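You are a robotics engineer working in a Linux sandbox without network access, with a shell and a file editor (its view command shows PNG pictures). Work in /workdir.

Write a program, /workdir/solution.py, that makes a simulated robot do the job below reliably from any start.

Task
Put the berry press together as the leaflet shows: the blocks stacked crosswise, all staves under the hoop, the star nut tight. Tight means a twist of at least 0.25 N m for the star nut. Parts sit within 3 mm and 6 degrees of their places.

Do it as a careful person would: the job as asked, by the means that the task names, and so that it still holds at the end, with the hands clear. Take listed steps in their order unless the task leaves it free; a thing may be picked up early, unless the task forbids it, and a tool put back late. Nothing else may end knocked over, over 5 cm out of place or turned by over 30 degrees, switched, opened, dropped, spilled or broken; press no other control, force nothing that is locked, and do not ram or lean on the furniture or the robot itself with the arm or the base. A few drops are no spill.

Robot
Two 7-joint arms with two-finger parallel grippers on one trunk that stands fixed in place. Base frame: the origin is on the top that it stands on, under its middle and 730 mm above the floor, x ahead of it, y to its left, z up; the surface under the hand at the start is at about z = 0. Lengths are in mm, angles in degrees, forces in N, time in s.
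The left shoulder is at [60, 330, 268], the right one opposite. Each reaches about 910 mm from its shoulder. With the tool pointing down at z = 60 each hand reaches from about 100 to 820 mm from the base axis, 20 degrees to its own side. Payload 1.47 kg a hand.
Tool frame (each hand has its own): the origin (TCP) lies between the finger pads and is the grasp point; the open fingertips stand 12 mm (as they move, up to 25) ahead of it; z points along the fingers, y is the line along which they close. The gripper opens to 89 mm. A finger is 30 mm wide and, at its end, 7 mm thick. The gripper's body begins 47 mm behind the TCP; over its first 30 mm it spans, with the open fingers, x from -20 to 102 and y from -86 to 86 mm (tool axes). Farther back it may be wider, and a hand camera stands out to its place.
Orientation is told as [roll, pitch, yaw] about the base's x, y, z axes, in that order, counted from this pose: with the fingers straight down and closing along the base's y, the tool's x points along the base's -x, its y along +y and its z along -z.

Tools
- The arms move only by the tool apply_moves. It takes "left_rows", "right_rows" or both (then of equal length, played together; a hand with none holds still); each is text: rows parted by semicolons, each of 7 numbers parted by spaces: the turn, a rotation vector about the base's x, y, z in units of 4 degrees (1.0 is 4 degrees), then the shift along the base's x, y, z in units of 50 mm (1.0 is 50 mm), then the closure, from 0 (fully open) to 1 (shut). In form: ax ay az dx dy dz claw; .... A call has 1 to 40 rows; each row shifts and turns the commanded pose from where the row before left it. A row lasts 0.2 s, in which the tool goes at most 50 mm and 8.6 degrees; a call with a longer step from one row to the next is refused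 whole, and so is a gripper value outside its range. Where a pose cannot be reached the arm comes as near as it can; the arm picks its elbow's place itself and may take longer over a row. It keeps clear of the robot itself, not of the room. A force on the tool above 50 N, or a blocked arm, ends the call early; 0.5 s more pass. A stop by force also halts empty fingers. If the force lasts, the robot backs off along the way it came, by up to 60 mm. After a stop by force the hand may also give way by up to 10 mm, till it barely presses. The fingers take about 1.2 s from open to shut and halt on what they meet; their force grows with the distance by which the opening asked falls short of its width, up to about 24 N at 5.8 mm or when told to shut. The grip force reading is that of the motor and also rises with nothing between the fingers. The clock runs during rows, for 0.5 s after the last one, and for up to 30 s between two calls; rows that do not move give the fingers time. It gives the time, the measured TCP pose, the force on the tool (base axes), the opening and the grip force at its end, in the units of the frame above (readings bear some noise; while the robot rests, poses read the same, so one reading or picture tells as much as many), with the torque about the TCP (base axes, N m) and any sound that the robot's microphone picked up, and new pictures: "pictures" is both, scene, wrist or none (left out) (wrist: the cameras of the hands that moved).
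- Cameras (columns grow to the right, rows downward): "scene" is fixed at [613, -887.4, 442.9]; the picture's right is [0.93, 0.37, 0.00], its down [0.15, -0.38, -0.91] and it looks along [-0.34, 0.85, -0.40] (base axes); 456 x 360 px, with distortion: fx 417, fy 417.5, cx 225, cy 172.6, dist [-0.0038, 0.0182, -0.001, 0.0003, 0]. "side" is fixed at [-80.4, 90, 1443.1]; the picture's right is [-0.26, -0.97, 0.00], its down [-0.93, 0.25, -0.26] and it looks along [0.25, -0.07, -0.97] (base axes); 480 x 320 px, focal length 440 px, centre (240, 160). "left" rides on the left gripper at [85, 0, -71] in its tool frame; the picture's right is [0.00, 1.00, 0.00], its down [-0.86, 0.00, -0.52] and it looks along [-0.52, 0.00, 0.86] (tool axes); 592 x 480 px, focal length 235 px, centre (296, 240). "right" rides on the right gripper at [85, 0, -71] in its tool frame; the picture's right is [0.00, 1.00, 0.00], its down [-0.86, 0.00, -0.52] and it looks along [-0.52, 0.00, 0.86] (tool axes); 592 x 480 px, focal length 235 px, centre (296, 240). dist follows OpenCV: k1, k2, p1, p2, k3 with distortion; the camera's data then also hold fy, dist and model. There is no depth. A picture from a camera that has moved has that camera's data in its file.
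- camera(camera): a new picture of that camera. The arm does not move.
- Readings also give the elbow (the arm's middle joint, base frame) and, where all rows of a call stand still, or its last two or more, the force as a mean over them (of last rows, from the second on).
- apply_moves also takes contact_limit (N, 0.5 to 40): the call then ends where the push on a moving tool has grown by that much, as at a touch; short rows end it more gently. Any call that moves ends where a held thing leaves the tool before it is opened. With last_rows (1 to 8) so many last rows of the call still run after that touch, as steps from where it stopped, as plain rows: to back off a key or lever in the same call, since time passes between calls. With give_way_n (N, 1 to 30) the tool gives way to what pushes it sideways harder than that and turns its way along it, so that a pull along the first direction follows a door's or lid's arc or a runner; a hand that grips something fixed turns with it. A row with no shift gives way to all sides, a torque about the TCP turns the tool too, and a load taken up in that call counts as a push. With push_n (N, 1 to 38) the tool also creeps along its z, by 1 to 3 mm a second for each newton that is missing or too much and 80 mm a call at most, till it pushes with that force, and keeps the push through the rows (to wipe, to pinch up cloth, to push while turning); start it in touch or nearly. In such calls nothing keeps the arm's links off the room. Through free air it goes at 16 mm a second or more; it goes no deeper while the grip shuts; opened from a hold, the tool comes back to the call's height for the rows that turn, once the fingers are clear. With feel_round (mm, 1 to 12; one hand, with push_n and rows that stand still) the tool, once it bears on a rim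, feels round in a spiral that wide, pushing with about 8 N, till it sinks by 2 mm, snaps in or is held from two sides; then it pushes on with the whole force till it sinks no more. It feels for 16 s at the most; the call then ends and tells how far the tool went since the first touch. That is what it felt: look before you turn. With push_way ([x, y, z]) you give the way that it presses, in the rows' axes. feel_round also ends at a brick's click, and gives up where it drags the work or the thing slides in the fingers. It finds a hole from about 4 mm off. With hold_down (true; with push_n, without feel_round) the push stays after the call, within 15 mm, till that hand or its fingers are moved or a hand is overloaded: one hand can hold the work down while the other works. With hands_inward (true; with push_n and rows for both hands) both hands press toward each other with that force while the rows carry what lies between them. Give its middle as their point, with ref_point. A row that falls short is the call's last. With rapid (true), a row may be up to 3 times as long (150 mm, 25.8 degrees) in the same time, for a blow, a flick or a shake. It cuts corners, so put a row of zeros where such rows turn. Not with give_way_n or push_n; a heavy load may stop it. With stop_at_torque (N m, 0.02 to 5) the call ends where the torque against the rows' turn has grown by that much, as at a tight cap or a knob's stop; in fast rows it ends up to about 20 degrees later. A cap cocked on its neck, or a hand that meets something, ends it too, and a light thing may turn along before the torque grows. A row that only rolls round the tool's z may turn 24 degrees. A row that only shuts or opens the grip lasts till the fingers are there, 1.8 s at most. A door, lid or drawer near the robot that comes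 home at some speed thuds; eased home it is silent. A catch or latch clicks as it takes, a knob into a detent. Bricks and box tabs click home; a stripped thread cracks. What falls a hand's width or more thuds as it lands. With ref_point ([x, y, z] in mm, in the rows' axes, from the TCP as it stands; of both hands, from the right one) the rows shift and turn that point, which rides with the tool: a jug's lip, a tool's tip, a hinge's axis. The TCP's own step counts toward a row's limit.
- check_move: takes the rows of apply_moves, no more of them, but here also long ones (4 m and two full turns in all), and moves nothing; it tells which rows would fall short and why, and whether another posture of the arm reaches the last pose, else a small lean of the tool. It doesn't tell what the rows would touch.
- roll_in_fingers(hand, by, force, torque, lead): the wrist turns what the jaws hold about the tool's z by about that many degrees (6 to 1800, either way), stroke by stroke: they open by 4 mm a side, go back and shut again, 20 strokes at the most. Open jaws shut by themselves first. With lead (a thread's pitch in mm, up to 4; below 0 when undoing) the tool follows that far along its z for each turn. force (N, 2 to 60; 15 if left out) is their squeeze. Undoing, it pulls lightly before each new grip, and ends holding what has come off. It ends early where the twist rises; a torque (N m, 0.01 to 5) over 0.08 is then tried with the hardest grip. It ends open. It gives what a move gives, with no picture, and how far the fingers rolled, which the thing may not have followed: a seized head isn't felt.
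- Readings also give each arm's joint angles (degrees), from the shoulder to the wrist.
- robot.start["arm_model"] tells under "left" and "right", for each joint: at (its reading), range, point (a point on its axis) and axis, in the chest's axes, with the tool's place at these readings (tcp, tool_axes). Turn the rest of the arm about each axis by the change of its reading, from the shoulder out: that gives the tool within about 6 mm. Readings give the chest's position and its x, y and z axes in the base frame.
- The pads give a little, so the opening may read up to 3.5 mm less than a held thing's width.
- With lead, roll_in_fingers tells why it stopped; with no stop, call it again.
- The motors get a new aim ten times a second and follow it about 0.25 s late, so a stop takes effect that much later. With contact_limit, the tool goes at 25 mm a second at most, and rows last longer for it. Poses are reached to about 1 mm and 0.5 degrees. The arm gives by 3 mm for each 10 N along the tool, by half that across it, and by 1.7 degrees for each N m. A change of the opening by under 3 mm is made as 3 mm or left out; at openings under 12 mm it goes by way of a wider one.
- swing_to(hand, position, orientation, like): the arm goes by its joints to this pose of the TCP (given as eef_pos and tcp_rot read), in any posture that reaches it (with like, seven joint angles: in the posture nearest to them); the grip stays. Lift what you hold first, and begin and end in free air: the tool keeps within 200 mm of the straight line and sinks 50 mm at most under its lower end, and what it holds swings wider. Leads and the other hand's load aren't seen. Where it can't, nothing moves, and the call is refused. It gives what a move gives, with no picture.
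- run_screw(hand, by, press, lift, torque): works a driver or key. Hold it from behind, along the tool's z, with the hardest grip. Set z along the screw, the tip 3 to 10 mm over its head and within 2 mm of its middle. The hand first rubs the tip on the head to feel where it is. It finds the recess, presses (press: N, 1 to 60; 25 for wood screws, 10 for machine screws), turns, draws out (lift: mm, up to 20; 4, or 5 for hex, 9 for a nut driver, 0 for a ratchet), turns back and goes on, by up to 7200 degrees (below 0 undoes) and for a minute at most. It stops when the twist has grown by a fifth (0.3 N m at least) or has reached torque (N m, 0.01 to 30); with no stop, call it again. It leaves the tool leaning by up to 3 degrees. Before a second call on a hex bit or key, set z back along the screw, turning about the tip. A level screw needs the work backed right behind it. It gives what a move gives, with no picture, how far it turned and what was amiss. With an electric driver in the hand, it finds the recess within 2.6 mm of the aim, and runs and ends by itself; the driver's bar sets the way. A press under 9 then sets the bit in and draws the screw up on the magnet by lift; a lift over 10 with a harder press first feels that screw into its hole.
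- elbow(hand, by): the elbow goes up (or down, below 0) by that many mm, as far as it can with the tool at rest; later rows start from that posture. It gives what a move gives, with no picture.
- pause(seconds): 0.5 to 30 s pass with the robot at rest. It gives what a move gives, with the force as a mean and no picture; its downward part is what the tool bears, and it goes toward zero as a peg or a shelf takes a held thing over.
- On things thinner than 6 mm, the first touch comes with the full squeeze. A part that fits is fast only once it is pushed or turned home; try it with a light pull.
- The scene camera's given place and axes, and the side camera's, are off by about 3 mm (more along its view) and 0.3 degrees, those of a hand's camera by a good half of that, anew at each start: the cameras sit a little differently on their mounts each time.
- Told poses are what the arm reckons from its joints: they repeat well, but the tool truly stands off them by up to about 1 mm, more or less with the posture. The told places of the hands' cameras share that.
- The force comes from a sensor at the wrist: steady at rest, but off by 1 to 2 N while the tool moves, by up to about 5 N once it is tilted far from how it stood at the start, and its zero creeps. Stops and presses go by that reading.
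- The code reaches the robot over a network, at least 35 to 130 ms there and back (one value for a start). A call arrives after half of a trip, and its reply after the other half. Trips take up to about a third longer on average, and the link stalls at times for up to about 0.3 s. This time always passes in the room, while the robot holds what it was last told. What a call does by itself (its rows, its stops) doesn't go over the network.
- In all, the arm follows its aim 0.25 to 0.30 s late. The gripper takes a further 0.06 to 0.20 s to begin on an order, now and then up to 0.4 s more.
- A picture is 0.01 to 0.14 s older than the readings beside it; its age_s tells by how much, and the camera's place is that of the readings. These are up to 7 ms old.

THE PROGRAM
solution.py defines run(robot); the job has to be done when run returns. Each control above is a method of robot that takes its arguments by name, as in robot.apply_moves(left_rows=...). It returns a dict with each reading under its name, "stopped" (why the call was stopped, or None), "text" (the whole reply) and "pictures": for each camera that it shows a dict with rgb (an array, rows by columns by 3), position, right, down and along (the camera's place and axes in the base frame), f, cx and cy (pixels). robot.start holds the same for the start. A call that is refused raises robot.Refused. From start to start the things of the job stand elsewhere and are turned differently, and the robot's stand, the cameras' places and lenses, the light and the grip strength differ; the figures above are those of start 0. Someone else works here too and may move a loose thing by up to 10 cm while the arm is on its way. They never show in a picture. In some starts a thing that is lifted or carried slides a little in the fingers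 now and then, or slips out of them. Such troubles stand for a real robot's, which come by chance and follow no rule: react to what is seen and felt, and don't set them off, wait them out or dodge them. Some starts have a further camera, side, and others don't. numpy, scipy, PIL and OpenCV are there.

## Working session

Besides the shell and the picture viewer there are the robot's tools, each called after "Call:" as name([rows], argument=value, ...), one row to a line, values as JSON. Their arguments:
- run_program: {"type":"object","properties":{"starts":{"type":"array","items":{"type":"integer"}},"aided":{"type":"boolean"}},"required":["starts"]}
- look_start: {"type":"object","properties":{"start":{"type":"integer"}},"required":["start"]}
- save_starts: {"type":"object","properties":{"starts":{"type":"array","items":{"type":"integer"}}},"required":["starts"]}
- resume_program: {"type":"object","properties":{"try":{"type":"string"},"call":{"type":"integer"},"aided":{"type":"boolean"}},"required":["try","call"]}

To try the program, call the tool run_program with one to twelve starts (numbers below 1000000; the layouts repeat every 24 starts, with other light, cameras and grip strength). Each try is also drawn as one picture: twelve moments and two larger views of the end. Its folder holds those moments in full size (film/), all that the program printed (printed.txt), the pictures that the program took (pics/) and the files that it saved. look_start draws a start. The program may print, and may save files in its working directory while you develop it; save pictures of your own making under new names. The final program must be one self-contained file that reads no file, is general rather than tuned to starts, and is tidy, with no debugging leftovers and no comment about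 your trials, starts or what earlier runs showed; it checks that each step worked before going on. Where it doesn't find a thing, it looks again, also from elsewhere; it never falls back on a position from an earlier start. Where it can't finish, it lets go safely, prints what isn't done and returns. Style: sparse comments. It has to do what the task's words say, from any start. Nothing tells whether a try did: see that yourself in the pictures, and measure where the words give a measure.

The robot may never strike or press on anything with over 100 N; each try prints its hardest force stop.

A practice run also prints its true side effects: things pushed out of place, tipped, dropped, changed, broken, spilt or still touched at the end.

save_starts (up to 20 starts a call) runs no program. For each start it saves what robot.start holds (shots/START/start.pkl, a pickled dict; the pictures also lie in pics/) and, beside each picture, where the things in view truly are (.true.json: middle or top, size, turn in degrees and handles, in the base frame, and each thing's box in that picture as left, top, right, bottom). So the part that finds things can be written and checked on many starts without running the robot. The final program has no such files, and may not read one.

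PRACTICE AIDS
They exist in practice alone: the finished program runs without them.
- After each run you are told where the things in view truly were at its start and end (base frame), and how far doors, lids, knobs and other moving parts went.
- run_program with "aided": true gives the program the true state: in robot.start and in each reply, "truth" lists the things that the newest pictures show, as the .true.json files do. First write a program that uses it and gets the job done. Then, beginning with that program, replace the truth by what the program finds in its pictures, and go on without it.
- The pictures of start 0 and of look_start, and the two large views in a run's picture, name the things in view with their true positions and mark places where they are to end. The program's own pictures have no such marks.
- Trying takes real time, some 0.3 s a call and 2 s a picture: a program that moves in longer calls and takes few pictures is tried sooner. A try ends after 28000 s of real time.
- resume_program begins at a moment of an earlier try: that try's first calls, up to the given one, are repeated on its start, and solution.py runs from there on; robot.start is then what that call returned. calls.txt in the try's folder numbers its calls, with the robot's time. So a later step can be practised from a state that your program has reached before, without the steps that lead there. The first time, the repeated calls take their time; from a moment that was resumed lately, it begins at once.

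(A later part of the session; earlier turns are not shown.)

Call:
run_program(starts=[87,88,89,90,91,92,94,95,96,97,98,100])

```text
start 87: the program ran to its end; ended at 3854 s after 3256 calls; force stops 1, the hardest at 50 N; side effects: none; picture: runs/051_start87/film.png
truly, at the start (base frame, mm): round strainer middle [360.0, 210.0, 18.0], turned -90.0 degrees; half pressing plate middle [391.0, 360.0, 16.0], turned -90.0 degrees; half pressing plate middle [317.0, 410.0, 16.0], turned -95.0 degrees; press block middle [217.0, 435.0, 21.0], turned -61.0 degrees; press block middle [152.0, 25.0, 17.0], turned -44.0 degrees; press block middle [153.0, -202.0, 18.0], turned 26.0 degrees; press block middle [37.0, -176.0, 13.0], turned 79.0 degrees; red thrust disc middle [390.0, -145.0, 13.0], turned -90.0 degrees; basket stave middle [554.0, -74.0, 33.0], turned -88.0 degrees; basket stave middle [470.0, 239.0, 58.0], turned -90.0 degrees; basket stave middle [401.0, 435.0, 58.0], turned 173.0 degrees; basket stave middle [573.0, 306.0, 16.0], turned -30.0 degrees; basket stave middle [499.0, 375.0, 58.0], turned -64.0 degrees; basket stave middle [467.0, 120.0, 58.0], turned 19.0 degrees; basket stave middle [561.0, -167.0, 34.0], turned -87.0 degrees; basket stave middle [274.0, -96.0, 58.0], turned -23.0 degrees
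truly, at the end (base frame, mm): round strainer middle [341.0, 25.0, 46.0], turned -105.0 degrees; half pressing plate middle [366.0, 25.0, 48.0], turned -89.0 degrees; half pressing plate middle [315.0, 25.0, 48.0], turned 91.0 degrees; press block middle [340.0, 5.0, 69.0], turned -180.0 degrees; press block middle [341.0, 46.0, 69.0], turned 0.0 degrees; press block middle [361.0, 26.0, 95.0], turned -89.0 degrees; press block middle [320.0, 26.0, 95.0], turned 90.0 degrees; red thrust disc middle [341.0, 25.0, 113.0], turned -75.0 degrees; basket stave middle [321.0, 86.0, 86.0], turned 18.0 degrees; basket stave middle [360.0, 86.0, 86.0], turned -18.0 degrees; basket stave middle [289.0, -13.0, 86.0], turned 126.0 degrees; basket stave middle [321.0, -36.0, 86.0], turned 162.0 degrees; basket stave middle [404.0, 25.0, 86.0], turned -90.0 degrees; basket stave middle [392.0, 63.0, 86.0], turned -54.0 degrees; basket stave middle [276.0, 25.0, 86.0], turned 90.0 degrees; basket stave middle [289.0, 63.0, 86.0], turned 54.0 degrees
ABORT 19 seated, best 19

start 88: the program ran to its end; ended at 2950 s after 2251 calls; force stops 0; side effects: none; picture: runs/051_start88/film.png
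truly, at the start (base frame, mm): round strainer middle [360.0, 110.0, 18.0], turned -90.0 degrees; half pressing plate middle [399.0, 298.0, 16.0], turned -122.0 degrees; half pressing plate middle [306.0, 260.0, 16.0], turned -90.0 degrees; press block middle [193.0, 293.0, 21.0], turned -157.0 degrees; press block middle [157.0, -34.0, 11.0], turned 85.0 degrees; press block middle [105.0, -97.0, 13.0], turned 117.0 degrees; press block middle [198.0, -387.0, 21.0], turned -158.0 degrees; red thrust disc middle [390.0, -245.0, 13.0], turned -90.0 degrees; basket stave middle [493.0, 22.0, 58.0], turned -159.0 degrees; basket stave middle [558.0, 58.0, 24.0], turned -111.0 degrees; basket stave middle [535.0, 223.0, 50.0], turned -78.0 degrees; basket stave middle [364.0, 205.0, 58.0], turned 173.0 degrees; basket stave middle [587.0, 311.0, 6.0], turned -99.0 degrees; basket stave middle [555.0, -160.0, 6.0], turned -22.0 degrees; basket stave middle [530.0, -46.0, 50.0], turned -106.0 degrees; basket stave middle [446.0, -350.0, 58.0], turned -89.0 degrees
truly, at the end (base frame, mm): round strainer middle [341.0, -75.0, 46.0], turned 128.0 degrees; half pressing plate middle [315.0, -75.0, 48.0], turned 90.0 degrees; half pressing plate middle [368.0, -76.0, 48.0], turned -91.0 degrees; press block middle [319.0, -76.0, 95.0], turned 90.0 degrees; press block middle [362.0, -74.0, 95.0], turned 90.0 degrees; press block middle [341.0, -95.0, 69.0], turned 180.0 degrees; red thrust disc middle [340.0, -75.0, 113.0], turned -60.0 degrees; basket stave middle [291.0, -111.0, 86.0], turned 126.0 degrees; basket stave middle [279.0, -75.0, 86.0], turned 90.0 degrees; basket stave middle [392.0, -37.0, 86.0], turned -54.0 degrees; basket stave middle [360.0, -14.0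, 86.0], turned 162.0 degrees; basket stave middle [320.0, -15.0, 86.0], turned -162.0 degrees; basket stave middle [389.0, -110.0, 86.0], turned 54.0 degrees; basket stave middle [360.0, -135.0, 86.0], turned -163.0 degrees; basket stave middle [288.0, -37.0, 86.0], turned 54.0 degrees; basket stave middle [320.0, -136.0, 86.0], turned 163.0 degrees
ABORT 15 seated, best 18

start 89: the program ran to its end; ended at 2119 s after 2071 calls; force stops 0; side effects: none; picture: runs/051_start89/film.png
truly, at the start (base frame, mm): round strainer middle [398.0, 102.0, 18.0], turned -101.0 degrees; half pressing plate middle [391.0, 260.0, 16.0], turned -90.0 degrees; half pressing plate middle [298.0, 340.0, 16.0], turned 17.0 degrees; press block middle [170.0, 225.0, 19.0], turned -151.0 degrees; press block middle [150.0, 44.0, 11.0], turned -103.0 degrees; press block middle [161.0, -169.0, 18.0], turned 144.0 degrees; press block middle [146.0, -393.0, 17.0], turned -150.0 degrees; red thrust disc middle [490.0, -98.0, 13.0], turned 172.0 degrees; basket stave middle [498.0, 90.0, 58.0], turned 88.0 degrees; basket stave middle [506.0, 31.0, 58.0], turned -8.0 degrees; basket stave middle [412.0, 341.0, 58.0], turned 53.0 degrees; basket stave middle [530.0, 273.0, 50.0], turned -56.0 degrees; basket stave middle [545.0, 211.0, 50.0], turned 95.0 degrees; basket stave middle [554.0, -5.0, 33.0], turned -178.0 degrees; basket stave middle [559.0, -202.0, 21.0], turned 91.0 degrees; basket stave middle [470.0, -343.0, 58.0], turned -90.0 degrees
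truly, at the end (base frame, mm): round strainer middle [372.0, 36.0, 47.0], turned -132.0 degrees; half pressing plate middle [391.0, 260.0, 16.0], turned -90.0 degrees; half pressing plate middle [298.0, 340.0, 16.0], turned 17.0 degrees; press block middle [170.0, 225.0, 19.0], turned -151.0 degrees; press block middle [150.0, 44.0, 11.0], turned -103.0 degrees; press block middle [161.0, -169.0, 18.0], turned 144.0 degrees; press block middle [146.0, -393.0, 17.0], turned -150.0 degrees; red thrust disc middle [490.0, -98.0, 13.0], turned 172.0 degrees; basket stave middle [498.0, 90.0, 58.0], turned 88.0 degrees; basket stave middle [506.0, 31.0, 58.0], turned -8.0 degrees; basket stave middle [412.0, 341.0, 58.0], turned 53.0 degrees; basket stave middle [530.0, 273.0, 50.0], turned -56.0 degrees; basket stave middle [545.0, 211.0, 50.0], turned 95.0 degrees; basket stave middle [554.0, -5.0, 33.0], turned -178.0 degrees; basket stave middle [559.0, -202.0, 21.0], turned 91.0 degrees; basket stave middle [470.0, -343.0, 58.0], turned -90.0 degrees
ABORT 0 seated, best 0

start 90: the program ran to its end; ended at 2056 s after 1523 calls; force stops 0; side effects: none; picture: runs/051_start90/film.png
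truly, at the start (base frame, mm): round strainer middle [379.0, 136.0, 18.0], turned 92.0 degrees; half pressing plate middle [391.0, 260.0, 16.0], turned -90.0 degrees; half pressing plate middle [244.0, 151.0, 16.0], turned -73.0 degrees; press block middle [89.0, 172.0, 13.0], turned -81.0 degrees; press block middle [155.0, -172.0, 11.0], turned -82.0 degrees; press block middle [153.0, -279.0, 18.0], turned -170.0 degrees; press block middle [194.0, -409.0, 21.0], turned 45.0 degrees; red thrust disc middle [390.0, -245.0, 13.0], turned -90.0 degrees; basket stave middle [538.0, -59.0, 50.0], turned 92.0 degrees; basket stave middle [528.0, 41.0, 50.0], turned 75.0 degrees; basket stave middle [540.0, 338.0, 50.0], turned -41.0 degrees; basket stave middle [544.0, 225.0, 50.0], turned 19.0 degrees; basket stave middle [570.0, 188.0, 6.0], turned -86.0 degrees; basket stave middle [460.0, -192.0, 58.0], turned -5.0 degrees; basket stave middle [553.0, -130.0, 32.0], turned 89.0 degrees; basket stave middle [507.0, -473.0, 58.0], turned -63.0 degrees
truly, at the end (base frame, mm): round strainer middle [340.0, -74.0, 46.0], turned 62.0 degrees; half pressing plate middle [315.0, -74.0, 48.0], turned 90.0 degrees; half pressing plate middle [367.0, -75.0, 48.0], turned -91.0 degrees; press block middle [340.0, -96.0, 69.0], turned 0.0 degrees; press block middle [361.0, -74.0, 95.0], turned -90.0 degrees; press block middle [319.0, -74.0, 95.0], turned -90.0 degrees; press block middle [340.0, -53.0, 69.0], turned -180.0 degrees; red thrust disc middle [340.0, -74.0, 113.0], turned -45.0 degrees; basket stave middle [320.0, -136.0, 86.0], turned -18.0 degrees; basket stave middle [392.0, -37.0, 86.0], turned 126.0 degrees; basket stave middle [288.0, -113.0, 86.0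], turned -54.0 degrees; basket stave middle [360.0, -14.0, 86.0], turned -18.0 degrees; basket stave middle [320.0, -14.0, 86.0], turned -163.0 degrees; basket stave middle [359.0, -136.0, 86.0], turned 18.0 degrees; basket stave middle [276.0, -75.0, 86.0], turned 90.0 degrees; basket stave middle [288.0, -37.0, 86.0], turned 54.0 degrees
ABORT nut engaged

start 91: the program ran to its end; ended at 3173 s after 2776 calls; force stops 0; side effects: none; picture: runs/051_start91/film.png
truly, at the start (base frame, mm): round strainer middle [338.0, 213.0, 18.0], turned 111.0 degrees; half pressing plate middle [377.0, 461.0, 13.0], turned -179.0 degrees; half pressing plate middle [264.0, 377.0, 16.0], turned 81.0 degrees; press block middle [149.0, 410.0, 17.0], turned 159.0 degrees; press block middle [154.0, 13.0, 17.0], turned 54.0 degrees; press block middle [153.0, 123.0, 18.0], turned 22.0 degrees; press block middle [209.0, -280.0, 21.0], turned 155.0 degrees; red thrust disc middle [404.0, -159.0, 13.0], turned -172.0 degrees; basket stave middle [486.0, -8.0, 58.0], turned -108.0 degrees; basket stave middle [494.0, 196.0, 58.0], turned -86.0 degrees; basket stave middle [536.0, 298.0, 50.0], turned 81.0 degrees; basket stave middle [498.0, 405.0, 58.0], turned -109.0 degrees; basket stave middle [385.0, 410.0, 58.0], turned 11.0 degrees; basket stave middle [554.0, 131.0, 30.0], turned 92.0 degrees; basket stave middle [497.0, -56.0, 58.0], turned 41.0 degrees; basket stave middle [580.0, -299.0, 6.0], turned -81.0 degrees
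truly, at the end (base frame, mm): round strainer middle [341.0, 25.0, 46.0], turned 110.0 degrees; half pressing plate middle [365.0, 25.0, 48.0], turned -90.0 degrees; half pressing plate middle [314.0, 25.0, 48.0], turned 90.0 degrees; press block middle [319.0, 25.0, 95.0], turned 90.0 degrees; press block middle [340.0, 4.0, 69.0], turned -1.0 degrees; press block middle [340.0, 47.0, 69.0], turned 179.0 degrees; press block middle [361.0, 25.0, 95.0], turned -90.0 degrees; red thrust disc middle [341.0, 26.0, 113.0], turned -157.0 degrees; basket stave middle [360.0, -36.0, 86.0], turned -162.0 degrees; basket stave middle [404.0, 25.0, 86.0], turned -90.0 degrees; basket stave middle [392.0, 63.0, 86.0], turned -54.0 degrees; basket stave middle [288.0, -12.0, 86.0], turned 126.0 degrees; basket stave middle [360.0, 86.0, 86.0], turned -18.0 degrees; basket stave middle [276.0, 25.0, 86.0], turned -90.0 degrees; basket stave middle [288.0, 63.0, 86.0], turned 54.0 degrees; basket stave middle [320.0, 86.0, 86.0], turned 18.0 degrees
ABORT 18 seated, best 18

start 92: the program ran to its end; ended at 2532 s after 1763 calls; force stops 0; side effects: press nut is still touched; press nut was dropped, not set down; press strainer was dropped, not set down; picture: runs/051_start92/film.png
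truly, at the start (base frame, mm): round strainer middle [360.0, 110.0, 18.0], turned -90.0 degrees; half pressing plate middle [391.0, 260.0, 16.0], turned -90.0 degrees; half pressing plate middle [306.0, 260.0, 16.0], turned -90.0 degrees; press block middle [194.0, 316.0, 21.0], turned -71.0 degrees; press block middle [166.0, 108.0, 19.0], turned -129.0 degrees; press block middle [73.0, -161.0, 13.0], turned 116.0 degrees; press block middle [177.0, -376.0, 21.0], turned -48.0 degrees; red thrust disc middle [395.0, -221.0, 13.0], turned 100.0 degrees; basket stave middle [477.0, -29.0, 58.0], turned -72.0 degrees; basket stave middle [508.0, 18.0, 58.0], turned 46.0 degrees; basket stave middle [494.0, 184.0, 58.0], turned 86.0 degrees; basket stave middle [544.0, 158.0, 50.0], turned -16.0 degrees; basket stave middle [542.0, 218.0, 50.0], turned -19.0 degrees; basket stave middle [496.0, -164.0, 58.0], turned 59.0 degrees; basket stave middle [499.0, -110.0, 58.0], turned 158.0 degrees; basket stave middle [502.0, -446.0, 58.0], turned -77.0 degrees
truly, at the end (base frame, mm): round strainer middle [340.0, -75.0, 46.0], turned 127.0 degrees; half pressing plate middle [364.0, -76.0, 48.0], turned -90.0 degrees; half pressing plate middle [313.0, -76.0, 48.0], turned 90.0 degrees; press block middle [361.0, -75.0, 95.0], turned 90.0 degrees; press block middle [320.0, -75.0, 95.0], turned -90.0 degrees; press block middle [339.0, -55.0, 69.0], turned 179.0 degrees; press block middle [340.0, -96.0, 69.0], turned 0.0 degrees; red thrust disc middle [340.0, -74.0, 113.0], turned 169.0 degrees; basket stave middle [405.0, -75.0, 86.0], turned -90.0 degrees; basket stave middle [392.0, -37.0, 86.0], turned -54.0 degrees; basket stave middle [360.0, -15.0,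 86.0], turned 162.0 degrees; basket stave middle [276.0, -75.0, 86.0], turned -91.0 degrees; basket stave middle [289.0, -113.0, 86.0], turned -54.0 degrees; basket stave middle [288.0, -37.0, 86.0], turned 54.0 degrees; basket stave middle [392.0, -113.0, 86.0], turned -126.0 degrees; basket stave middle [321.0, -14.0, 86.0], turned 18.0 degrees
ABORT nut engaged

start 94: the program ran to its end; ended at 3172 s after 2759 calls; force stops 0; side effects: none; picture: runs/051_start94/film.png
truly, at the start (base frame, mm): round strainer middle [392.0, 100.0, 18.0], turned -87.0 degrees; half pressing plate middle [391.0, 260.0, 16.0], turned -90.0 degrees; half pressing plate middle [267.0, 127.0, 16.0], turned -160.0 degrees; press block middle [90.0, 225.0, 13.0], turned -102.0 degrees; press block middle [183.0, -76.0, 21.0], turned 105.0 degrees; press block middle [77.0, -154.0, 13.0], turned 105.0 degrees; press block middle [153.0, -371.0, 11.0], turned -85.0 degrees; red thrust disc middle [390.0, -245.0, 13.0], turned -90.0 degrees; basket stave middle [498.0, -75.0, 58.0], turned -123.0 degrees; basket stave middle [559.0, 52.0, 45.0], turned -174.0 degrees; basket stave middle [576.0, 274.0, 6.0], turned 58.0 degrees; basket stave middle [527.0, 183.0, 50.0], turned 15.0 degrees; basket stave middle [439.0, 228.0, 58.0], turned -105.0 degrees; basket stave middle [488.0, -151.0, 58.0], turned 58.0 degrees; basket stave middle [558.0, -208.0, 23.0], turned -88.0 degrees; basket stave middle [211.0, -473.0, 58.0], turned -171.0 degrees
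truly, at the end (base frame, mm): round strainer middle [340.0, -74.0, 46.0], turned -117.0 degrees; half pressing plate middle [314.0, -76.0, 48.0], turned 89.0 degrees; half pressing plate middle [366.0, -76.0, 48.0], turned -91.0 degrees; press block middle [361.0, -76.0, 95.0], turned 90.0 degrees; press block middle [340.0, -54.0, 69.0], turned 0.0 degrees; press block middle [341.0, -97.0, 69.0], turned 0.0 degrees; press block middle [320.0, -76.0, 95.0], turned -90.0 degrees; red thrust disc middle [340.0, -75.0, 113.0], turned -60.0 degrees; basket stave middle [360.0, -135.0, 86.0], turned -162.0 degrees; basket stave middle [276.0, -75.0, 86.0], turned -90.0 degrees; basket stave middle [320.0, -14.0, 86.0], turned 18.0 degrees; basket stave middle [392.0, -37.0, 86.0], turned -54.0 degrees; basket stave middle [359.0, -14.0, 86.0], turned -17.0 degrees; basket stave middle [289.0, -38.0, 86.0], turned 54.0 degrees; basket stave middle [321.0, -136.0, 86.0], turned -18.0 degrees; basket stave middle [288.0, -112.0, 86.0], turned -54.0 degrees
ABORT 18 seated, best 18

start 95: the program ran to its end; ended at 1953 s after 2070 calls; force stops 0; side effects: none; picture: runs/051_start95/film.png
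truly, at the start (base frame, mm): round strainer middle [310.0, 260.0, 18.0], turned -90.0 degrees; half pressing plate middle [341.0, 410.0, 16.0], turned -90.0 degrees; half pressing plate middle [207.0, 462.0, 16.0], turned 60.0 degrees; press block middle [172.0, 351.0, 21.0], turned -80.0 degrees; press block middle [100.0, 127.0, 17.0], turned -57.0 degrees; press block middle [143.0, -210.0, 21.0], turned 173.0 degrees; press block middle [19.0, -244.0, 13.0], turned 158.0 degrees; red thrust disc middle [340.0, -95.0, 13.0], turned -90.0 degrees; basket stave middle [475.0, 177.0, 50.0], turned 81.0 degrees; basket stave middle [435.0, 120.0, 58.0], turned -168.0 degrees; basket stave middle [286.0, 514.0, 50.0], turned 57.0 degrees; basket stave middle [429.0, 513.0, 50.0], turned 63.0 degrees; basket stave middle [492.0, 434.0, 50.0], turned -160.0 degrees; basket stave middle [508.0, -70.0, 23.0], turned 4.0 degrees; basket stave middle [426.0, 69.0, 58.0], turned 21.0 degrees; basket stave middle [420.0, -193.0, 58.0], turned -90.0 degrees
truly, at the end (base frame, mm): round strainer middle [297.0, 192.0, 46.0], turned -84.0 degrees; half pressing plate middle [341.0, 410.0, 16.0], turned -90.0 degrees; half pressing plate middle [207.0, 462.0, 16.0], turned 60.0 degrees; press block middle [172.0, 351.0, 21.0], turned -80.0 degrees; press block middle [100.0, 127.0, 17.0], turned -57.0 degrees; press block middle [143.0, -210.0, 21.0], turned 173.0 degrees; press block middle [19.0, -244.0, 13.0], turned 158.0 degrees; red thrust disc middle [340.0, -95.0, 13.0], turned -90.0 degrees; basket stave middle [475.0, 177.0, 50.0], turned 81.0 degrees; basket stave middle [435.0, 120.0, 58.0], turned -168.0 degrees; basket stave middle [286.0, 514.0, 50.0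], turned 57.0 degrees; basket stave middle [429.0, 513.0, 50.0], turned 63.0 degrees; basket stave middle [492.0, 434.0, 50.0], turned -160.0 degrees; basket stave middle [508.0, -70.0, 23.0], turned 4.0 degrees; basket stave middle [426.0, 69.0, 58.0], turned 21.0 degrees; basket stave middle [420.0, -193.0, 58.0], turned -90.0 degrees
ABORT 0 seated, best 0

start 96: the program ran to its end; ended at 3909 s after 3086 calls; force stops 0; side effects: none; picture: runs/051_start96/film.png
truly, at the start (base frame, mm): round strainer middle [360.0, 110.0, 18.0], turned -90.0 degrees; half pressing plate middle [391.0, 260.0, 16.0], turned -90.0 degrees; half pressing plate middle [287.0, 314.0, 16.0], turned -15.0 degrees; press block middle [190.0, 344.0, 21.0], turned 106.0 degrees; press block middle [154.0, 72.0, 18.0], turned -163.0 degrees; press block middle [152.0, -274.0, 18.0], turned -5.0 degrees; press block middle [158.0, -414.0, 18.0], turned 37.0 degrees; red thrust disc middle [377.0, -260.0, 13.0], turned 7.0 degrees; basket stave middle [553.0, 81.0, 10.0], turned -94.0 degrees; basket stave middle [466.0, 19.0, 58.0], turned -119.0 degrees; basket stave middle [537.0, 248.0, 50.0], turned 159.0 degrees; basket stave middle [542.0, 160.0, 50.0], turned 17.0 degrees; basket stave middle [434.0, 364.0, 50.0], turned 122.0 degrees; basket stave middle [504.0, -102.0, 58.0], turned 34.0 degrees; basket stave middle [482.0, -152.0, 58.0], turned -26.0 degrees; basket stave middle [548.0, -265.0, 6.0], turned -26.0 degrees
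truly, at the end (base frame, mm): round strainer middle [341.0, -75.0, 46.0], turned 128.0 degrees; half pressing plate middle [367.0, -74.0, 48.0], turned -89.0 degrees; half pressing plate middle [315.0, -74.0, 48.0], turned 90.0 degrees; press block middle [340.0, -55.0, 69.0], turned -180.0 degrees; press block middle [319.0, -74.0, 95.0], turned 90.0 degrees; press block middle [361.0, -74.0, 95.0], turned -90.0 degrees; red thrust disc middle [340.0, -74.0, 113.0], turned 7.0 degrees; basket stave middle [320.0, -136.0, 86.0], turned -18.0 degrees; basket stave middle [391.0, -38.0, 86.0], turned -54.0 degrees; basket stave middle [288.0, -113.0, 86.0], turned 126.0 degrees; basket stave middle [359.0, -14.0, 86.0], turned -18.0 degrees; basket stave middle [276.0, -75.0, 86.0], turned 90.0 degrees; basket stave middle [288.0, -37.0, 86.0], turned 54.0 degrees; basket stave middle [360.0, -135.0, 86.0], turned 18.0 degrees; basket stave middle [321.0, -14.0, 86.0], turned 18.0 degrees; basket stave middle [392.0, -112.0, 86.0], turned 54.0 degrees
ABORT 19 seated, best 19

start 97: the program ran to its end; ended at 1675 s after 1314 calls; force stops 0; side effects: none; picture: runs/051_start97/film.png
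truly, at the start (base frame, mm): round strainer middle [337.0, 94.0, 18.0], turned -85.0 degrees; half pressing plate middle [391.0, 260.0, 16.0], turned -90.0 degrees; half pressing plate middle [302.0, 281.0, 16.0], turned 80.0 degrees; press block middle [215.0, 315.0, 21.0], turned -61.0 degrees; press block middle [194.0, 94.0, 21.0], turned 124.0 degrees; press block middle [94.0, -155.0, 13.0], turned -152.0 degrees; press block middle [220.0, -395.0, 21.0], turned -90.0 degrees; red thrust disc middle [390.0, -245.0, 13.0], turned -90.0 degrees; basket stave middle [494.0, -51.0, 58.0], turned 4.0 degrees; basket stave middle [557.0, 112.0, 10.0], turned 114.0 degrees; basket stave middle [569.0, 165.0, 16.0], turned -179.0 degrees; basket stave middle [542.0, 208.0, 50.0], turned 178.0 degrees; basket stave middle [540.0, 348.0, 50.0], turned 7.0 degrees; basket stave middle [470.0, -235.0, 58.0], turned -90.0 degrees; basket stave middle [464.0, -182.0, 58.0], turned 119.0 degrees; basket stave middle [508.0, -369.0, 58.0], turned 46.0 degrees
truly, at the end (base frame, mm): round strainer middle [341.0, -75.0, 46.0], turned -99.0 degrees; half pressing plate middle [366.0, -75.0, 48.0], turned -89.0 degrees; half pressing plate middle [315.0, -74.0, 48.0], turned 90.0 degrees; press block middle [359.0, -75.0, 95.0], turned -91.0 degrees; press block middle [341.0, -53.0, 69.0], turned 0.0 degrees; press block middle [319.0, -73.0, 95.0], turned -90.0 degrees; press block middle [340.0, -95.0, 69.0], turned 179.0 degrees; red thrust disc middle [340.0, -74.0, 113.0], turned -16.0 degrees; basket stave middle [360.0, -136.0, 86.0], turned 18.0 degrees; basket stave middle [276.0, -75.0, 86.0], turned 89.0 degrees; basket stave middle [288.0, -112.0, 86.0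], turned 126.0 degrees; basket stave middle [359.0, -14.0, 86.0], turned 163.0 degrees; basket stave middle [392.0, -37.0, 86.0], turned -54.0 degrees; basket stave middle [320.0, -14.0, 86.0], turned -162.0 degrees; basket stave middle [321.0, -135.0, 86.0], turned 162.0 degrees; basket stave middle [289.0, -37.0, 86.0], turned 54.0 degrees
ABORT 18 seated, best 18

start 98: the program ran to its end; ended at 2693 s after 2391 calls; force stops 0; side effects: none; picture: runs/051_start98/film.png
truly, at the start (base frame, mm): round strainer middle [348.0, 111.0, 18.0], turned 129.0 degrees; half pressing plate middle [375.0, 271.0, 16.0], turned 90.0 degrees; half pressing plate middle [246.0, 297.0, 16.0], turned -95.0 degrees; press block middle [32.0, 205.0, 13.0], turned -101.0 degrees; press block middle [183.0, 102.0, 21.0], turned 51.0 degrees; press block middle [170.0, -236.0, 19.0], turned 64.0 degrees; press block middle [146.0, -416.0, 17.0], turned 153.0 degrees; red thrust disc middle [501.0, -58.0, 13.0], turned -97.0 degrees; basket stave middle [470.0, 85.0, 58.0], turned -90.0 degrees; basket stave middle [573.0, 93.0, 8.0], turned 93.0 degrees; basket stave middle [500.0, 176.0, 58.0], turned 69.0 degrees; basket stave middle [501.0, 283.0, 58.0], turned 134.0 degrees; basket stave middle [417.0, 356.0, 50.0], turned -16.0 degrees; basket stave middle [560.0, -202.0, 13.0], turned -86.0 degrees; basket stave middle [486.0, 2.0, 58.0], turned 158.0 degrees; basket stave middle [569.0, -342.0, 6.0], turned 96.0 degrees
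truly, at the end (base frame, mm): round strainer middle [341.0, -75.0, 46.0], turned -143.0 degrees; half pressing plate middle [314.0, -76.0, 48.0], turned 90.0 degrees; half pressing plate middle [365.0, -75.0, 48.0], turned -90.0 degrees; press block middle [335.0, -53.0, 69.0], turned 0.0 degrees; press block middle [340.0, -96.0, 69.0], turned 0.0 degrees; press block middle [318.0, -75.0, 95.0], turned -88.0 degrees; press block middle [361.0, -75.0, 95.0], turned -90.0 degrees; red thrust disc middle [456.0, -77.0, 34.0], turned -177.0 degrees; basket stave middle [470.0, 85.0, 58.0], turned -90.0 degrees; basket stave middle [573.0, 93.0, 8.0], turned 93.0 degrees; basket stave middle [500.0, 176.0, 58.0], turned 69.0 degrees; basket stave middle [501.0, 283.0, 58.0], turned 134.0 degrees; basket stave middle [417.0, 356.0, 50.0], turned -16.0 degrees; basket stave middle [560.0, -203.0, 13.0], turned -87.0 degrees; basket stave middle [486.0, 2.0, 58.0], turned 158.0 degrees; basket stave middle [569.0, -342.0, 6.0], turned 96.0 degrees
ABORT 7 seated, best 7

start 100: the program ran to its end; ended at 3207 s after 2709 calls; force stops 0; side effects: none; picture: runs/051_start100/film.png
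truly, at the start (base frame, mm): round strainer middle [360.0, 110.0, 18.0], turned -90.0 degrees; half pressing plate middle [359.0, 351.0, 15.0], turned -9.0 degrees; half pressing plate middle [239.0, 213.0, 16.0], turned -167.0 degrees; press block middle [223.0, 310.0, 21.0], turned -153.0 degrees; press block middle [153.0, 29.0, 11.0], turned 99.0 degrees; press block middle [156.0, -54.0, 18.0], turned 25.0 degrees; press block middle [137.0, -415.0, 13.0], turned -87.0 degrees; red thrust disc middle [392.0, -262.0, 13.0], turned 156.0 degrees; basket stave middle [509.0, -31.0, 58.0], turned -120.0 degrees; basket stave middle [527.0, 50.0, 50.0], turned 53.0 degrees; basket stave middle [578.0, 292.0, 6.0], turned 81.0 degrees; basket stave middle [576.0, 263.0, 16.0], turned 128.0 degrees; basket stave middle [441.0, 287.0, 58.0], turned 73.0 degrees; basket stave middle [507.0, -233.0, 58.0], turned -32.0 degrees; basket stave middle [499.0, -141.0, 58.0], turned 138.0 degrees; basket stave middle [492.0, -504.0, 50.0], turned 179.0 degrees
truly, at the end (base frame, mm): round strainer middle [341.0, -75.0, 46.0], turned 128.0 degrees; half pressing plate middle [315.0, -75.0, 48.0], turned 90.0 degrees; half pressing plate middle [367.0, -76.0, 48.0], turned -91.0 degrees; press block middle [341.0, -96.0, 69.0], turned -180.0 degrees; press block middle [361.0, -75.0, 95.0], turned -90.0 degrees; press block middle [340.0, -54.0, 69.0], turned 0.0 degrees; press block middle [319.0, -75.0, 95.0], turned -90.0 degrees; red thrust disc middle [340.0, -74.0, 113.0], turned -159.0 degrees; basket stave middle [360.0, -136.0, 86.0], turned -162.0 degrees; basket stave middle [392.0, -38.0, 86.0], turned -54.0 degrees; basket stave middle [392.0, -113.0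, 86.0], turned -126.0 degrees; basket stave middle [289.0, -113.0, 86.0], turned -54.0 degrees; basket stave middle [360.0, -14.0, 86.0], turned -18.0 degrees; basket stave middle [276.0, -74.0, 86.0], turned 90.0 degrees; basket stave middle [289.0, -38.0, 86.0], turned -126.0 degrees; basket stave middle [321.0, -14.0, 86.0], turned -162.0 degrees
ABORT 18 seated, best 18
```

```bash
cd /workdir; for s in 87 88 89 90 91 92 94 95 96 97 98 100; do echo == $s; awk '/INJECT drop/{on=1} on' runs/051_start$s/log.txt | grep -v '^.\{15\}       \.' | grep 'INJECT\|PLAN\|^.\{15\}      [a-z]\|TROUBLE\|CHECK [hsrtd]' | grep -v 'stave\|block\|plate' | cut -c1-4,16-150 | awk '{k=$2" "$3" "$4; if(k!=p && k!=pp && k!=ppp)print; ppp=pp; pp=p; p=k}' | head -22; done
```

```text
== 87
 988 INJECT drop star nut (284.0 -105.5 206.1) r 142
 991 TROUBLE injected drop
1065      star nut (284.1 -103.8 31.8) y55.1 t0.0 sc0.66L 
1065 PLAN star nut 0.5s star nut (284.1 -103.8 31.8) y55.1 t0.0 sc0.66L left final to (341.1 24.7 132.1) gap 5.9 30.0 cost 7.4 0.0 0.6 w 44
1077 INJECT drop star nut (295.5 -59.0 205.6) r 95
1080 TROUBLE injected drop
1171      star nut (266.5 -110.4 31.2) y59.3 t180.0 sc0.70L 
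1171 PLAN star nut 1.0s star nut (266.5 -110.4 31.2) y59.3 t180.0 sc0.70L right ASIDE to (276.7 -156.9 30.4) gap 18.3 30.0 cost 6.8 2.0 6.1
1191   CHECK star nut (258.2 -146.0 30.2) y-119.9 t90.0 sc0.60L aside   
1228 INJECT drop star nut (252.3 -170.8 205.5) r 215
1231 TROUBLE injected drop
1270    CHECK right hand would fall short: row 1 (row 1: the arm would meet the robot's body; short by 80.0 mm and 0.0 degrees; another pos
1284      star nut (253.5 -169.8 31.5) y3.7 t0.0 sc0.68L 
1284 PLAN star nut 0.0s star nut (253.5 -169.8 31.5) y3.7 t0.0 sc0.68L left final to (341.2 24.7 132.1) gap 30.0 30.0 cost 0.8 0.0 0.6 w 44
1297 INJECT drop star nut (361.5 20.6 205.6) r 21
1300 TROUBLE injected drop
1482    CHECK right hand would fall short: row 1 (row 1: the arm would meet the robot's body; short by 81.0 mm and 0.0 degrees; another pos
1496 PLAN failed star nut could not make out or take hold of: a part
1496 TROUBLE could not make out or take hold of: a part
2207    CHECK right hand would fall short: row 1 (row 1: the arm would meet the robot's body; short by 80.0 mm and 0.0 degrees; another pos
== 88
 671 INJECT drop hoop (334.6 -130.2 185.7) r 55
 674 TROUBLE injected drop
 858    CHECK right hand would fall short: row 1 (row 1: the arm would meet the robot's body; short by 81.0 mm and 0.0 degrees; another pos
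 872 TROUBLE could not make out or take hold of: a part
1652 TROUBLE could not make out or take hold of: a part
== 89
 115 INJECT drop strainer (365.0 24.9 177.0) r 103
 118 TROUBLE injected drop
 300    CHECK right hand would fall short: row 1 (row 1: the arm would meet the robot's body; short by 80.0 mm and 0.0 degrees; another pos
 314 PLAN failed strainer could not make out or take hold of: a part
 314 TROUBLE could not make out or take hold of: a part
 705 PLAN failed strainer could not make out or take hold of: a part
 705 TROUBLE could not make out or take hold of: a part
1291 PLAN failed strainer could not make out or take hold of: a part
1291 TROUBLE could not make out or take hold of: a part
1876 PLAN failed strainer could not make out or take hold of: a part
1876 TROUBLE could not make out or take hold of: a part
== 90
1055 INJECT drop star nut (322.7 -123.2 206.0) r 52
1058 TROUBLE injected drop
1256 PLAN failed star nut could not make out or take hold of: a part
1256 TROUBLE could not make out or take hold of: a part
1381    CHECK right hand would fall short: row 1 (row 1: the arm would meet the robot's body; short by 80.0 mm and 0.0 degrees; another pos
1516      star nut (340.0 -73.9 152.4) y40.8 t0.1 sc0.25L LOOSE  
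1516 PLAN star nut 0.0s star nut (340.0 -73.9 152.4) y40.8 t0.1 sc0.25L right final to (340.0 -74.0 132.1) gap 28.8 30.0 cost 0.5 0.0 0.6 w
== 91
 819 INJECT drop hoop (351.7 -52.8 186.0) r 79
 822 TROUBLE injected drop
 949    CHECK right hand would fall short: row 1 (row 1: the arm would meet the robot's body; short by 80.0 mm and 0.0 degrees; another pos
1019 PLAN failed hoop could not make out or take hold of: a part
1019 TROUBLE could not make out or take hold of: a part
== 92
 116 INJECT drop strainer (338.3 4.5 177.1) r 79
 119 TROUBLE injected drop
 191      strainer (338.7 10.6 60.8) y0.0 t6.2 sc0.78 LOOSE  
 191 PLAN strainer 1.7s strainer (338.7 10.6 60.8) y0.0 t6.2 sc0.78 right final to (340.0 -73.6 40.2) gap 5.5 5.7 cost 10.3 0.0 3.7 w 21 op
 212   CHECK strainer (340.8 -74.6 45.9) y-75.1 t0.0 sc0.62L seated (0.8 0.0)  
 291 TROUBLE no clear way for the left arm
 377 PLAN thrust disc 0.6s thrust disc (395.7 -220.2 12.8) y0.0 t0.0 sc0.86L right final to (341.7 -75.3 112.6) gap 13.8 7.1 cost 0.8 0.0 0
 389 TROUBLE could not make out or take hold of: thrust disc
 463      thrust disc (323.2 -249.3 12.7) y0.4 t0.0 sc0.89L 
 476 INJECT drop thrust disc (353.4 -85.0 173.8) r 18
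 479 TROUBLE injected drop
 606    CHECK right hand would fall short: row 1 (row 1: the arm would meet the robot's body; short by 80.0 mm and 0.0 degrees; another pos
 734      thrust disc (376.3 -99.1 63.2) y0.1 t9.5 sc0.55 LOOSE  
 804      thrust disc (375.1 -98.2 63.2) y0.1 t9.2 sc0.62 LOOSE  
 880 TROUBLE could not make out or take hold of: thrust disc
 972      thrust disc (354.8 -105.0 60.9) y-0.0 t0.0 sc0.71L LOOSE  
 983    CHECK right hand would fall short: row 1 (row 1: the arm would meet the other arm; short by 117.0 mm and 0.0 degrees; another postu
 983 TROUBLE the thrust disc cannot be put down this way
 984   REPLAN put 0
 994   CHECK thrust disc (225.3 214.9 13.0) y-60.0 t0.0 sc0.70L aside   
1057 PLAN thrust disc 0.5s thrust disc (225.3 214.9 13.0) y-60.0 t0.0 sc0.70L right final to (341.6 -75.2 112.6) gap 11.0 7.0 cost 1.2 0.0 
1309 PLAN hoop 2.2s hoop (345.7 -399.1 17.2) y0.0 t0.0 sc0.93L right final to (339.3 -74.1 126.2) gap 30.0 3.1 cost 0.6 0.0 7.8 w 23 op 45 
== 94
 802 INJECT drop hoop (347.6 -134.4 185.4) r 60
 805 TROUBLE injected drop
 989    CHECK right hand would fall short: row 1 (row 1: the arm would meet the robot's body; short by 80.0 mm and 0.0 degrees; another pos
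1003      star nut (271.8 -225.3 31.8) y29.0 t0.0 sc0.32L 
1003 PLAN failed hoop could not make out or take hold of: a part
1003 TROUBLE could not make out or take hold of: a part
1128    CHECK right hand would fall short: row 1 (row 1: the arm would meet the robot's body; short by 80.0 mm and 0.0 degrees; another pos
1198      star nut (272.0 -225.4 31.9) y28.8 t0.0 sc0.32L 
1198 PLAN failed hoop could not make out or take hold of: a part
1198 TROUBLE could not make out or take hold of: a part
1234    CHECK right hand would fall short: row 1 (row 1: the arm would meet the robot's body; short by 80.0 mm and 0.0 degrees; another pos
1393      star nut (272.0 -225.5 31.8) y29.1 t0.0 sc0.32L 
1393 PLAN failed hoop could not make out or take hold of: a part
1393 TROUBLE could not make out or take hold of: a part
1575    CHECK right hand would fall short: row 1 (row 1: the arm would meet the robot's body; short by 80.0 mm and 0.0 degrees; another pos
1589      star nut (272.0 -225.6 31.8) y29.4 t0.0 sc0.33L 
1589 PLAN failed hoop could not make out or take hold of: a part
1589 TROUBLE could not make out or take hold of: a part
1714    CHECK right hand would fall short: row 1 (row 1: the arm would meet the robot's body; short by 80.0 mm and 0.0 degrees; another pos
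1979      star nut (271.9 -225.4 31.8) y28.7 t0.0 sc0.32L 
1979 PLAN failed hoop could not make out or take hold of: a part
1979 TROUBLE could not make out or take hold of: a part
== 95
 115 INJECT drop strainer (296.2 184.3 176.0) r 110
 118 TROUBLE injected drop
 301    CHECK right hand would fall short: row 1 (row 1: the arm would meet the robot's body; short by 80.0 mm and 0.0 degrees; another pos
 315 PLAN failed strainer could not make out or take hold of: a part
 315 TROUBLE could not make out or take hold of: a part
== 96
 677 INJECT drop star nut (318.9 -209.7 204.5) r 138
 680 TROUBLE injected drop
 753      star nut (356.6 -215.5 27.7) y87.7 t73.6 sc0.62 
 753 PLAN star nut 7.1s star nut (356.6 -215.5 27.7) y87.7 t73.6 sc0.62 right ASIDE to (376.2 -276.7 32.6) gap 25.5 30.0 cost 7.0 4.0 1.3 w
 773   CHECK star nut (355.9 -264.9 32.6) y129.7 t90.0 sc0.28L aside   
 780 TROUBLE could not make out or take hold of: star nut
 856      star nut (363.9 -253.7 29.7) y-121.6 t90.0 sc0.66 
 878   CHECK star nut (356.3 -264.7 31.3) y119.8 t0.0 sc0.62L aside   
 893 INJECT drop star nut (333.9 -167.8 205.1) r 94
 896 TROUBLE injected drop
 935    CHECK right hand would fall short: row 1 (row 1: the arm would meet the robot's body; short by 81.0 mm and 0.0 degrees; another pos
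 964      star nut (308.7 -238.4 31.3) y126.2 t180.0 sc0.64L 
 964 PLAN star nut 2.1s star nut (308.7 -238.4 31.3) y126.2 t180.0 sc0.64L left ASIDE to (285.7 -252.7 30.2) gap 20.2 7.4 cost 5.2 2.0 10.9
 977 TROUBLE the star nut cannot be put down this way
 978   REPLAN put 6
 993   CHECK star nut (306.7 -265.1 31.4) y125.6 t180.0 sc0.61L aside   
 993 PLAN star nut 11.5s star nut (306.7 -265.1 31.4) y125.6 t180.0 sc0.61L right ASIDE to (327.9 -344.1 30.2) gap 30.0 30.0 cost 6.8 2.0 6
1054 INJECT drop star nut (277.4 -234.1 204.8) r 172
1057 TROUBLE injected drop
1116      star nut (278.3 -233.4 31.7) y0.7 t0.0 sc0.59L 
1116 PLAN star nut 0.0s star nut (278.3 -233.4 31.7) y0.7 t0.0 sc0.59L left final to (340.4 -73.7 132.1) gap 30.0 30.0 cost 0.8 0.0 0.6 w 4
1129 INJECT drop star nut (339.6 -93.4 204.9) r 20
== 97
 640 INJECT drop hoop (357.2 -274.0 185.2) r 200
 643 TROUBLE injected drop
 702      hoop (254.3 -457.4 17.1) y-0.0 t0.0 sc0.64L 
 702 PLAN hoop 0.5s hoop (254.3 -457.4 17.1) y-0.0 t0.0 sc0.64L right final to (341.2 -74.7 126.2) gap 11.6 3.4 cost 3.1 0.0 6.7 w 23 op 45
 711 TROUBLE could not make out or take hold of: hoop
 788      hoop (248.5 -455.0 17.4) y0.0 t0.0 sc0.62L 
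 836    CHECK right hand would fall short: row 1 (row 1: the arm would meet the robot's body; short by 81.0 mm and 0.0 degrees; another pos
 850      hoop (241.1 -453.1 17.0) y-0.0 t0.0 sc0.59L 
 850 PLAN hoop 0.4s hoop (241.1 -453.1 17.0) y-0.0 t0.0 sc0.59L right final to (341.2 -74.7 126.2) gap 15.7 3.4 cost 4.8 0.0 6.7 w 23 op 45
 859 TROUBLE could not make out or take hold of: hoop
 918      hoop (234.5 -451.9 17.1) y-0.0 t0.0 sc0.65L 
 918 PLAN hoop 0.7s hoop (234.5 -451.9 17.1) y-0.0 t0.0 sc0.65L right final to (341.2 -74.7 126.2) gap 16.9 3.4 cost 6.1 0.0 6.7 w 23 op 45
1004      hoop (228.2 -450.4 17.4) y-0.0 t0.0 sc0.62L 
1004 PLAN hoop 2.3s hoop (228.2 -450.4 17.4) y-0.0 t0.0 sc0.62L right final to (341.2 -74.7 126.2) gap 18.5 3.4 cost 6.9 0.0 6.7 w 23 op 45
1052    CHECK right hand would fall short: row 1 (row 1: the arm would meet the robot's body; short by 80.0 mm and 0.0 degrees; another pos
1066      hoop (219.4 -449.1 17.1) y0.0 t0.0 sc0.63L 
1066 PLAN hoop 1.5s hoop (219.4 -449.1 17.1) y0.0 t0.0 sc0.63L right final to (341.2 -74.7 126.2) gap 4.1 3.4 cost 18.6 0.0 6.7 w 23 op 45 
1075 TROUBLE could not make out or take hold of: hoop
1134      hoop (212.1 -448.6 17.1) y-2.0 t0.0 sc0.43L 
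1134 PLAN failed hoop could not make out or take hold of: hoop
1208      hoop (212.0 -447.8 17.5) y-2.2 t5.8 sc0.59 
1244    CHECK right hand would fall short: row 1 (row 1: the arm would meet the robot's body; short by 81.0 mm and 0.0 degrees; another pos
== 98
 122 INJECT drop strainer (332.3 104.4 176.5) r 179
 125 TROUBLE injected drop
 182      strainer (331.7 104.8 17.3) y1.8 t0.0 sc0.69L 
 182 PLAN strainer 0.1s strainer (331.7 104.8 17.3) y1.8 t0.0 sc0.69L left final to (340.2 -74.9 40.2) gap 18.2 5.5 cost 3.5 0.0 4.0 w 21 o
 204   CHECK strainer (341.1 -75.2 46.3) y59.9 t0.0 sc0.64L seated (0.9 0.0)  
 402 PLAN thrust disc 1.1s thrust disc (501.1 -57.8 12.6) y-0.2 t0.0 sc0.75L left final to (339.8 -75.2 112.6) gap 8.5 6.8 cost 3.1 0.0 0.6
 417 INJECT drop thrust disc (359.4 -77.5 174.0) r 20
 420 TROUBLE injected drop
 602    CHECK right hand would fall short: row 1 (row 1: the arm would meet the robot's body; short by 80.0 mm and 0.0 degrees; another pos
 616      star nut (435.8 -317.8 31.6) y3.7 t0.0 sc0.56L 
 634 PLAN failed thrust disc could not make out or take hold of: a part
 634 TROUBLE could not make out or take hold of: a part
 761    CHECK right hand would fall short: row 1 (row 1: the arm would meet the robot's body; short by 80.0 mm and 0.0 degrees; another pos
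 831      star nut (436.0 -317.7 31.5) y3.8 t0.0 sc0.56L 
 831 PLAN failed thrust disc could not make out or take hold of: a part
 831 TROUBLE could not make out or take hold of: a part
 867    CHECK right hand would fall short: row 1 (row 1: the arm would meet the robot's body; short by 80.0 mm and 0.0 degrees; another pos
1026      star nut (435.7 -317.9 31.6) y3.8 t0.0 sc0.58L 
1026 PLAN failed thrust disc could not make out or take hold of: a part
1026 TROUBLE could not make out or take hold of: a part
1207    CHECK right hand would fall short: row 1 (row 1: the arm would meet the robot's body; short by 81.0 mm and 0.0 degrees; another pos
1221      star nut (435.7 -318.0 31.7) y3.6 t0.0 sc0.58L 
== 100
 751 INJECT drop hoop (338.8 -328.5 185.3) r 254
 754 TROUBLE injected drop
 938    CHECK right hand would fall short: row 1 (row 1: the arm would meet the robot's body; short by 80.0 mm and 0.0 degrees; another pos
 952      star nut (263.8 -260.9 31.6) y16.7 t0.0 sc0.51L 
 952 PLAN failed hoop could not make out or take hold of: a part
 952 TROUBLE could not make out or take hold of: a part
1077    CHECK right hand would fall short: row 1 (row 1: the arm would meet the robot's body; short by 80.0 mm and 0.0 degrees; another pos
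1147      star nut (263.8 -260.9 31.6) y16.8 t0.0 sc0.52L 
1147 PLAN failed hoop could not make out or take hold of: a part
1147 TROUBLE could not make out or take hold of: a part
1183    CHECK right hand would fall short: row 1 (row 1: the arm would meet the robot's body; short by 80.0 mm and 0.0 degrees; another pos
1342      star nut (263.7 -260.9 31.6) y16.7 t0.0 sc0.52L 
1342 PLAN failed hoop could not make out or take hold of: a part
1342 TROUBLE could not make out or take hold of: a part
1523    CHECK right hand would fall short: row 1 (row 1: the arm would meet the robot's body; short by 80.0 mm and 0.0 degrees; another pos
1537      star nut (263.7 -261.0 31.6) y16.5 t0.0 sc0.51L 
1537 PLAN failed hoop could not make out or take hold of: a part
1537 TROUBLE could not make out or take hold of: a part
1662    CHECK right hand would fall short: row 1 (row 1: the arm would meet the robot's body; short by 80.0 mm and 0.0 degrees; another pos
1732      star nut (263.7 -260.9 31.6) y16.7 t0.0 sc0.51L 
1732 PLAN failed hoop could not make out or take hold of: a part
1732 TROUBLE could not make out or take hold of: a part
```

```bash
cd /workdir && ls runs/051_start88/film | head -20; cat mont.py; python - <<'EOF'
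from PIL import Image
ims=[]
for s in (87,88,89,90,91,94,95,96,97,98,100,92):
    im=Image.open(f'/workdir/runs/051_start{s}/film.png'); w,h=im.size
    ims.append((s,im))
print(ims[0][1].size)
import glob
from PIL import ImageDraw
out=Image.new('RGB',(456*3,360*4))
for k,(s,_) in enumerate(ims):
    f=sorted(glob.glob(f'/workdir/runs/051_start{s}/film/*'))
    im=Image.open(f[11]).convert('RGB').resize((456,360)); ImageDraw.Draw(im).text((5,5),str(s),fill='yellow'); out.paste(im,(456*(k%3),360*(k//3)))
out.save('/workdir/v/ends.png')
EOF
```

```text
00_0s.png
01_63s.png
02_167s.png
03_266s.png
04_409s.png
05_630s.png
06_972s.png
07_1202s.png
08_1484s.png
09_1854s.png
10_2557s.png
11_2950s.png
import cv2,numpy as np,sys
def mont(files,cols,out,s=1,labels=None):
    ims=[cv2.imread(f) if isinstance(f,str) else f for f in files]
    ims=[cv2.resize(i,None,fx=s,fy=s,interpolation=cv2.INTER_CUBIC if s>1 else cv2.INTER_AREA) if i is not None else np.zeros((10,10,3),np.uint8) for i in ims]
    h=max(i.shape[0] for i in ims);w=max(i.shape[1] for i in ims)
    rows=(len(ims)+cols-1)//cols
    M=np.zeros((rows*h,cols*w,3),np.uint8)
    for k,i in enumerate(ims):
        i=i.copy()
        if labels: cv2.putText(i,str(labels[k]),(5,20),0,0.6,(0,255,0),2)
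        M[k//cols*h:k//cols*h+i.shape[0],k%cols*w:k%cols*w+i.shape[1]]=i
    cv2.imwrite(out,M)
(1280, 1000)
```

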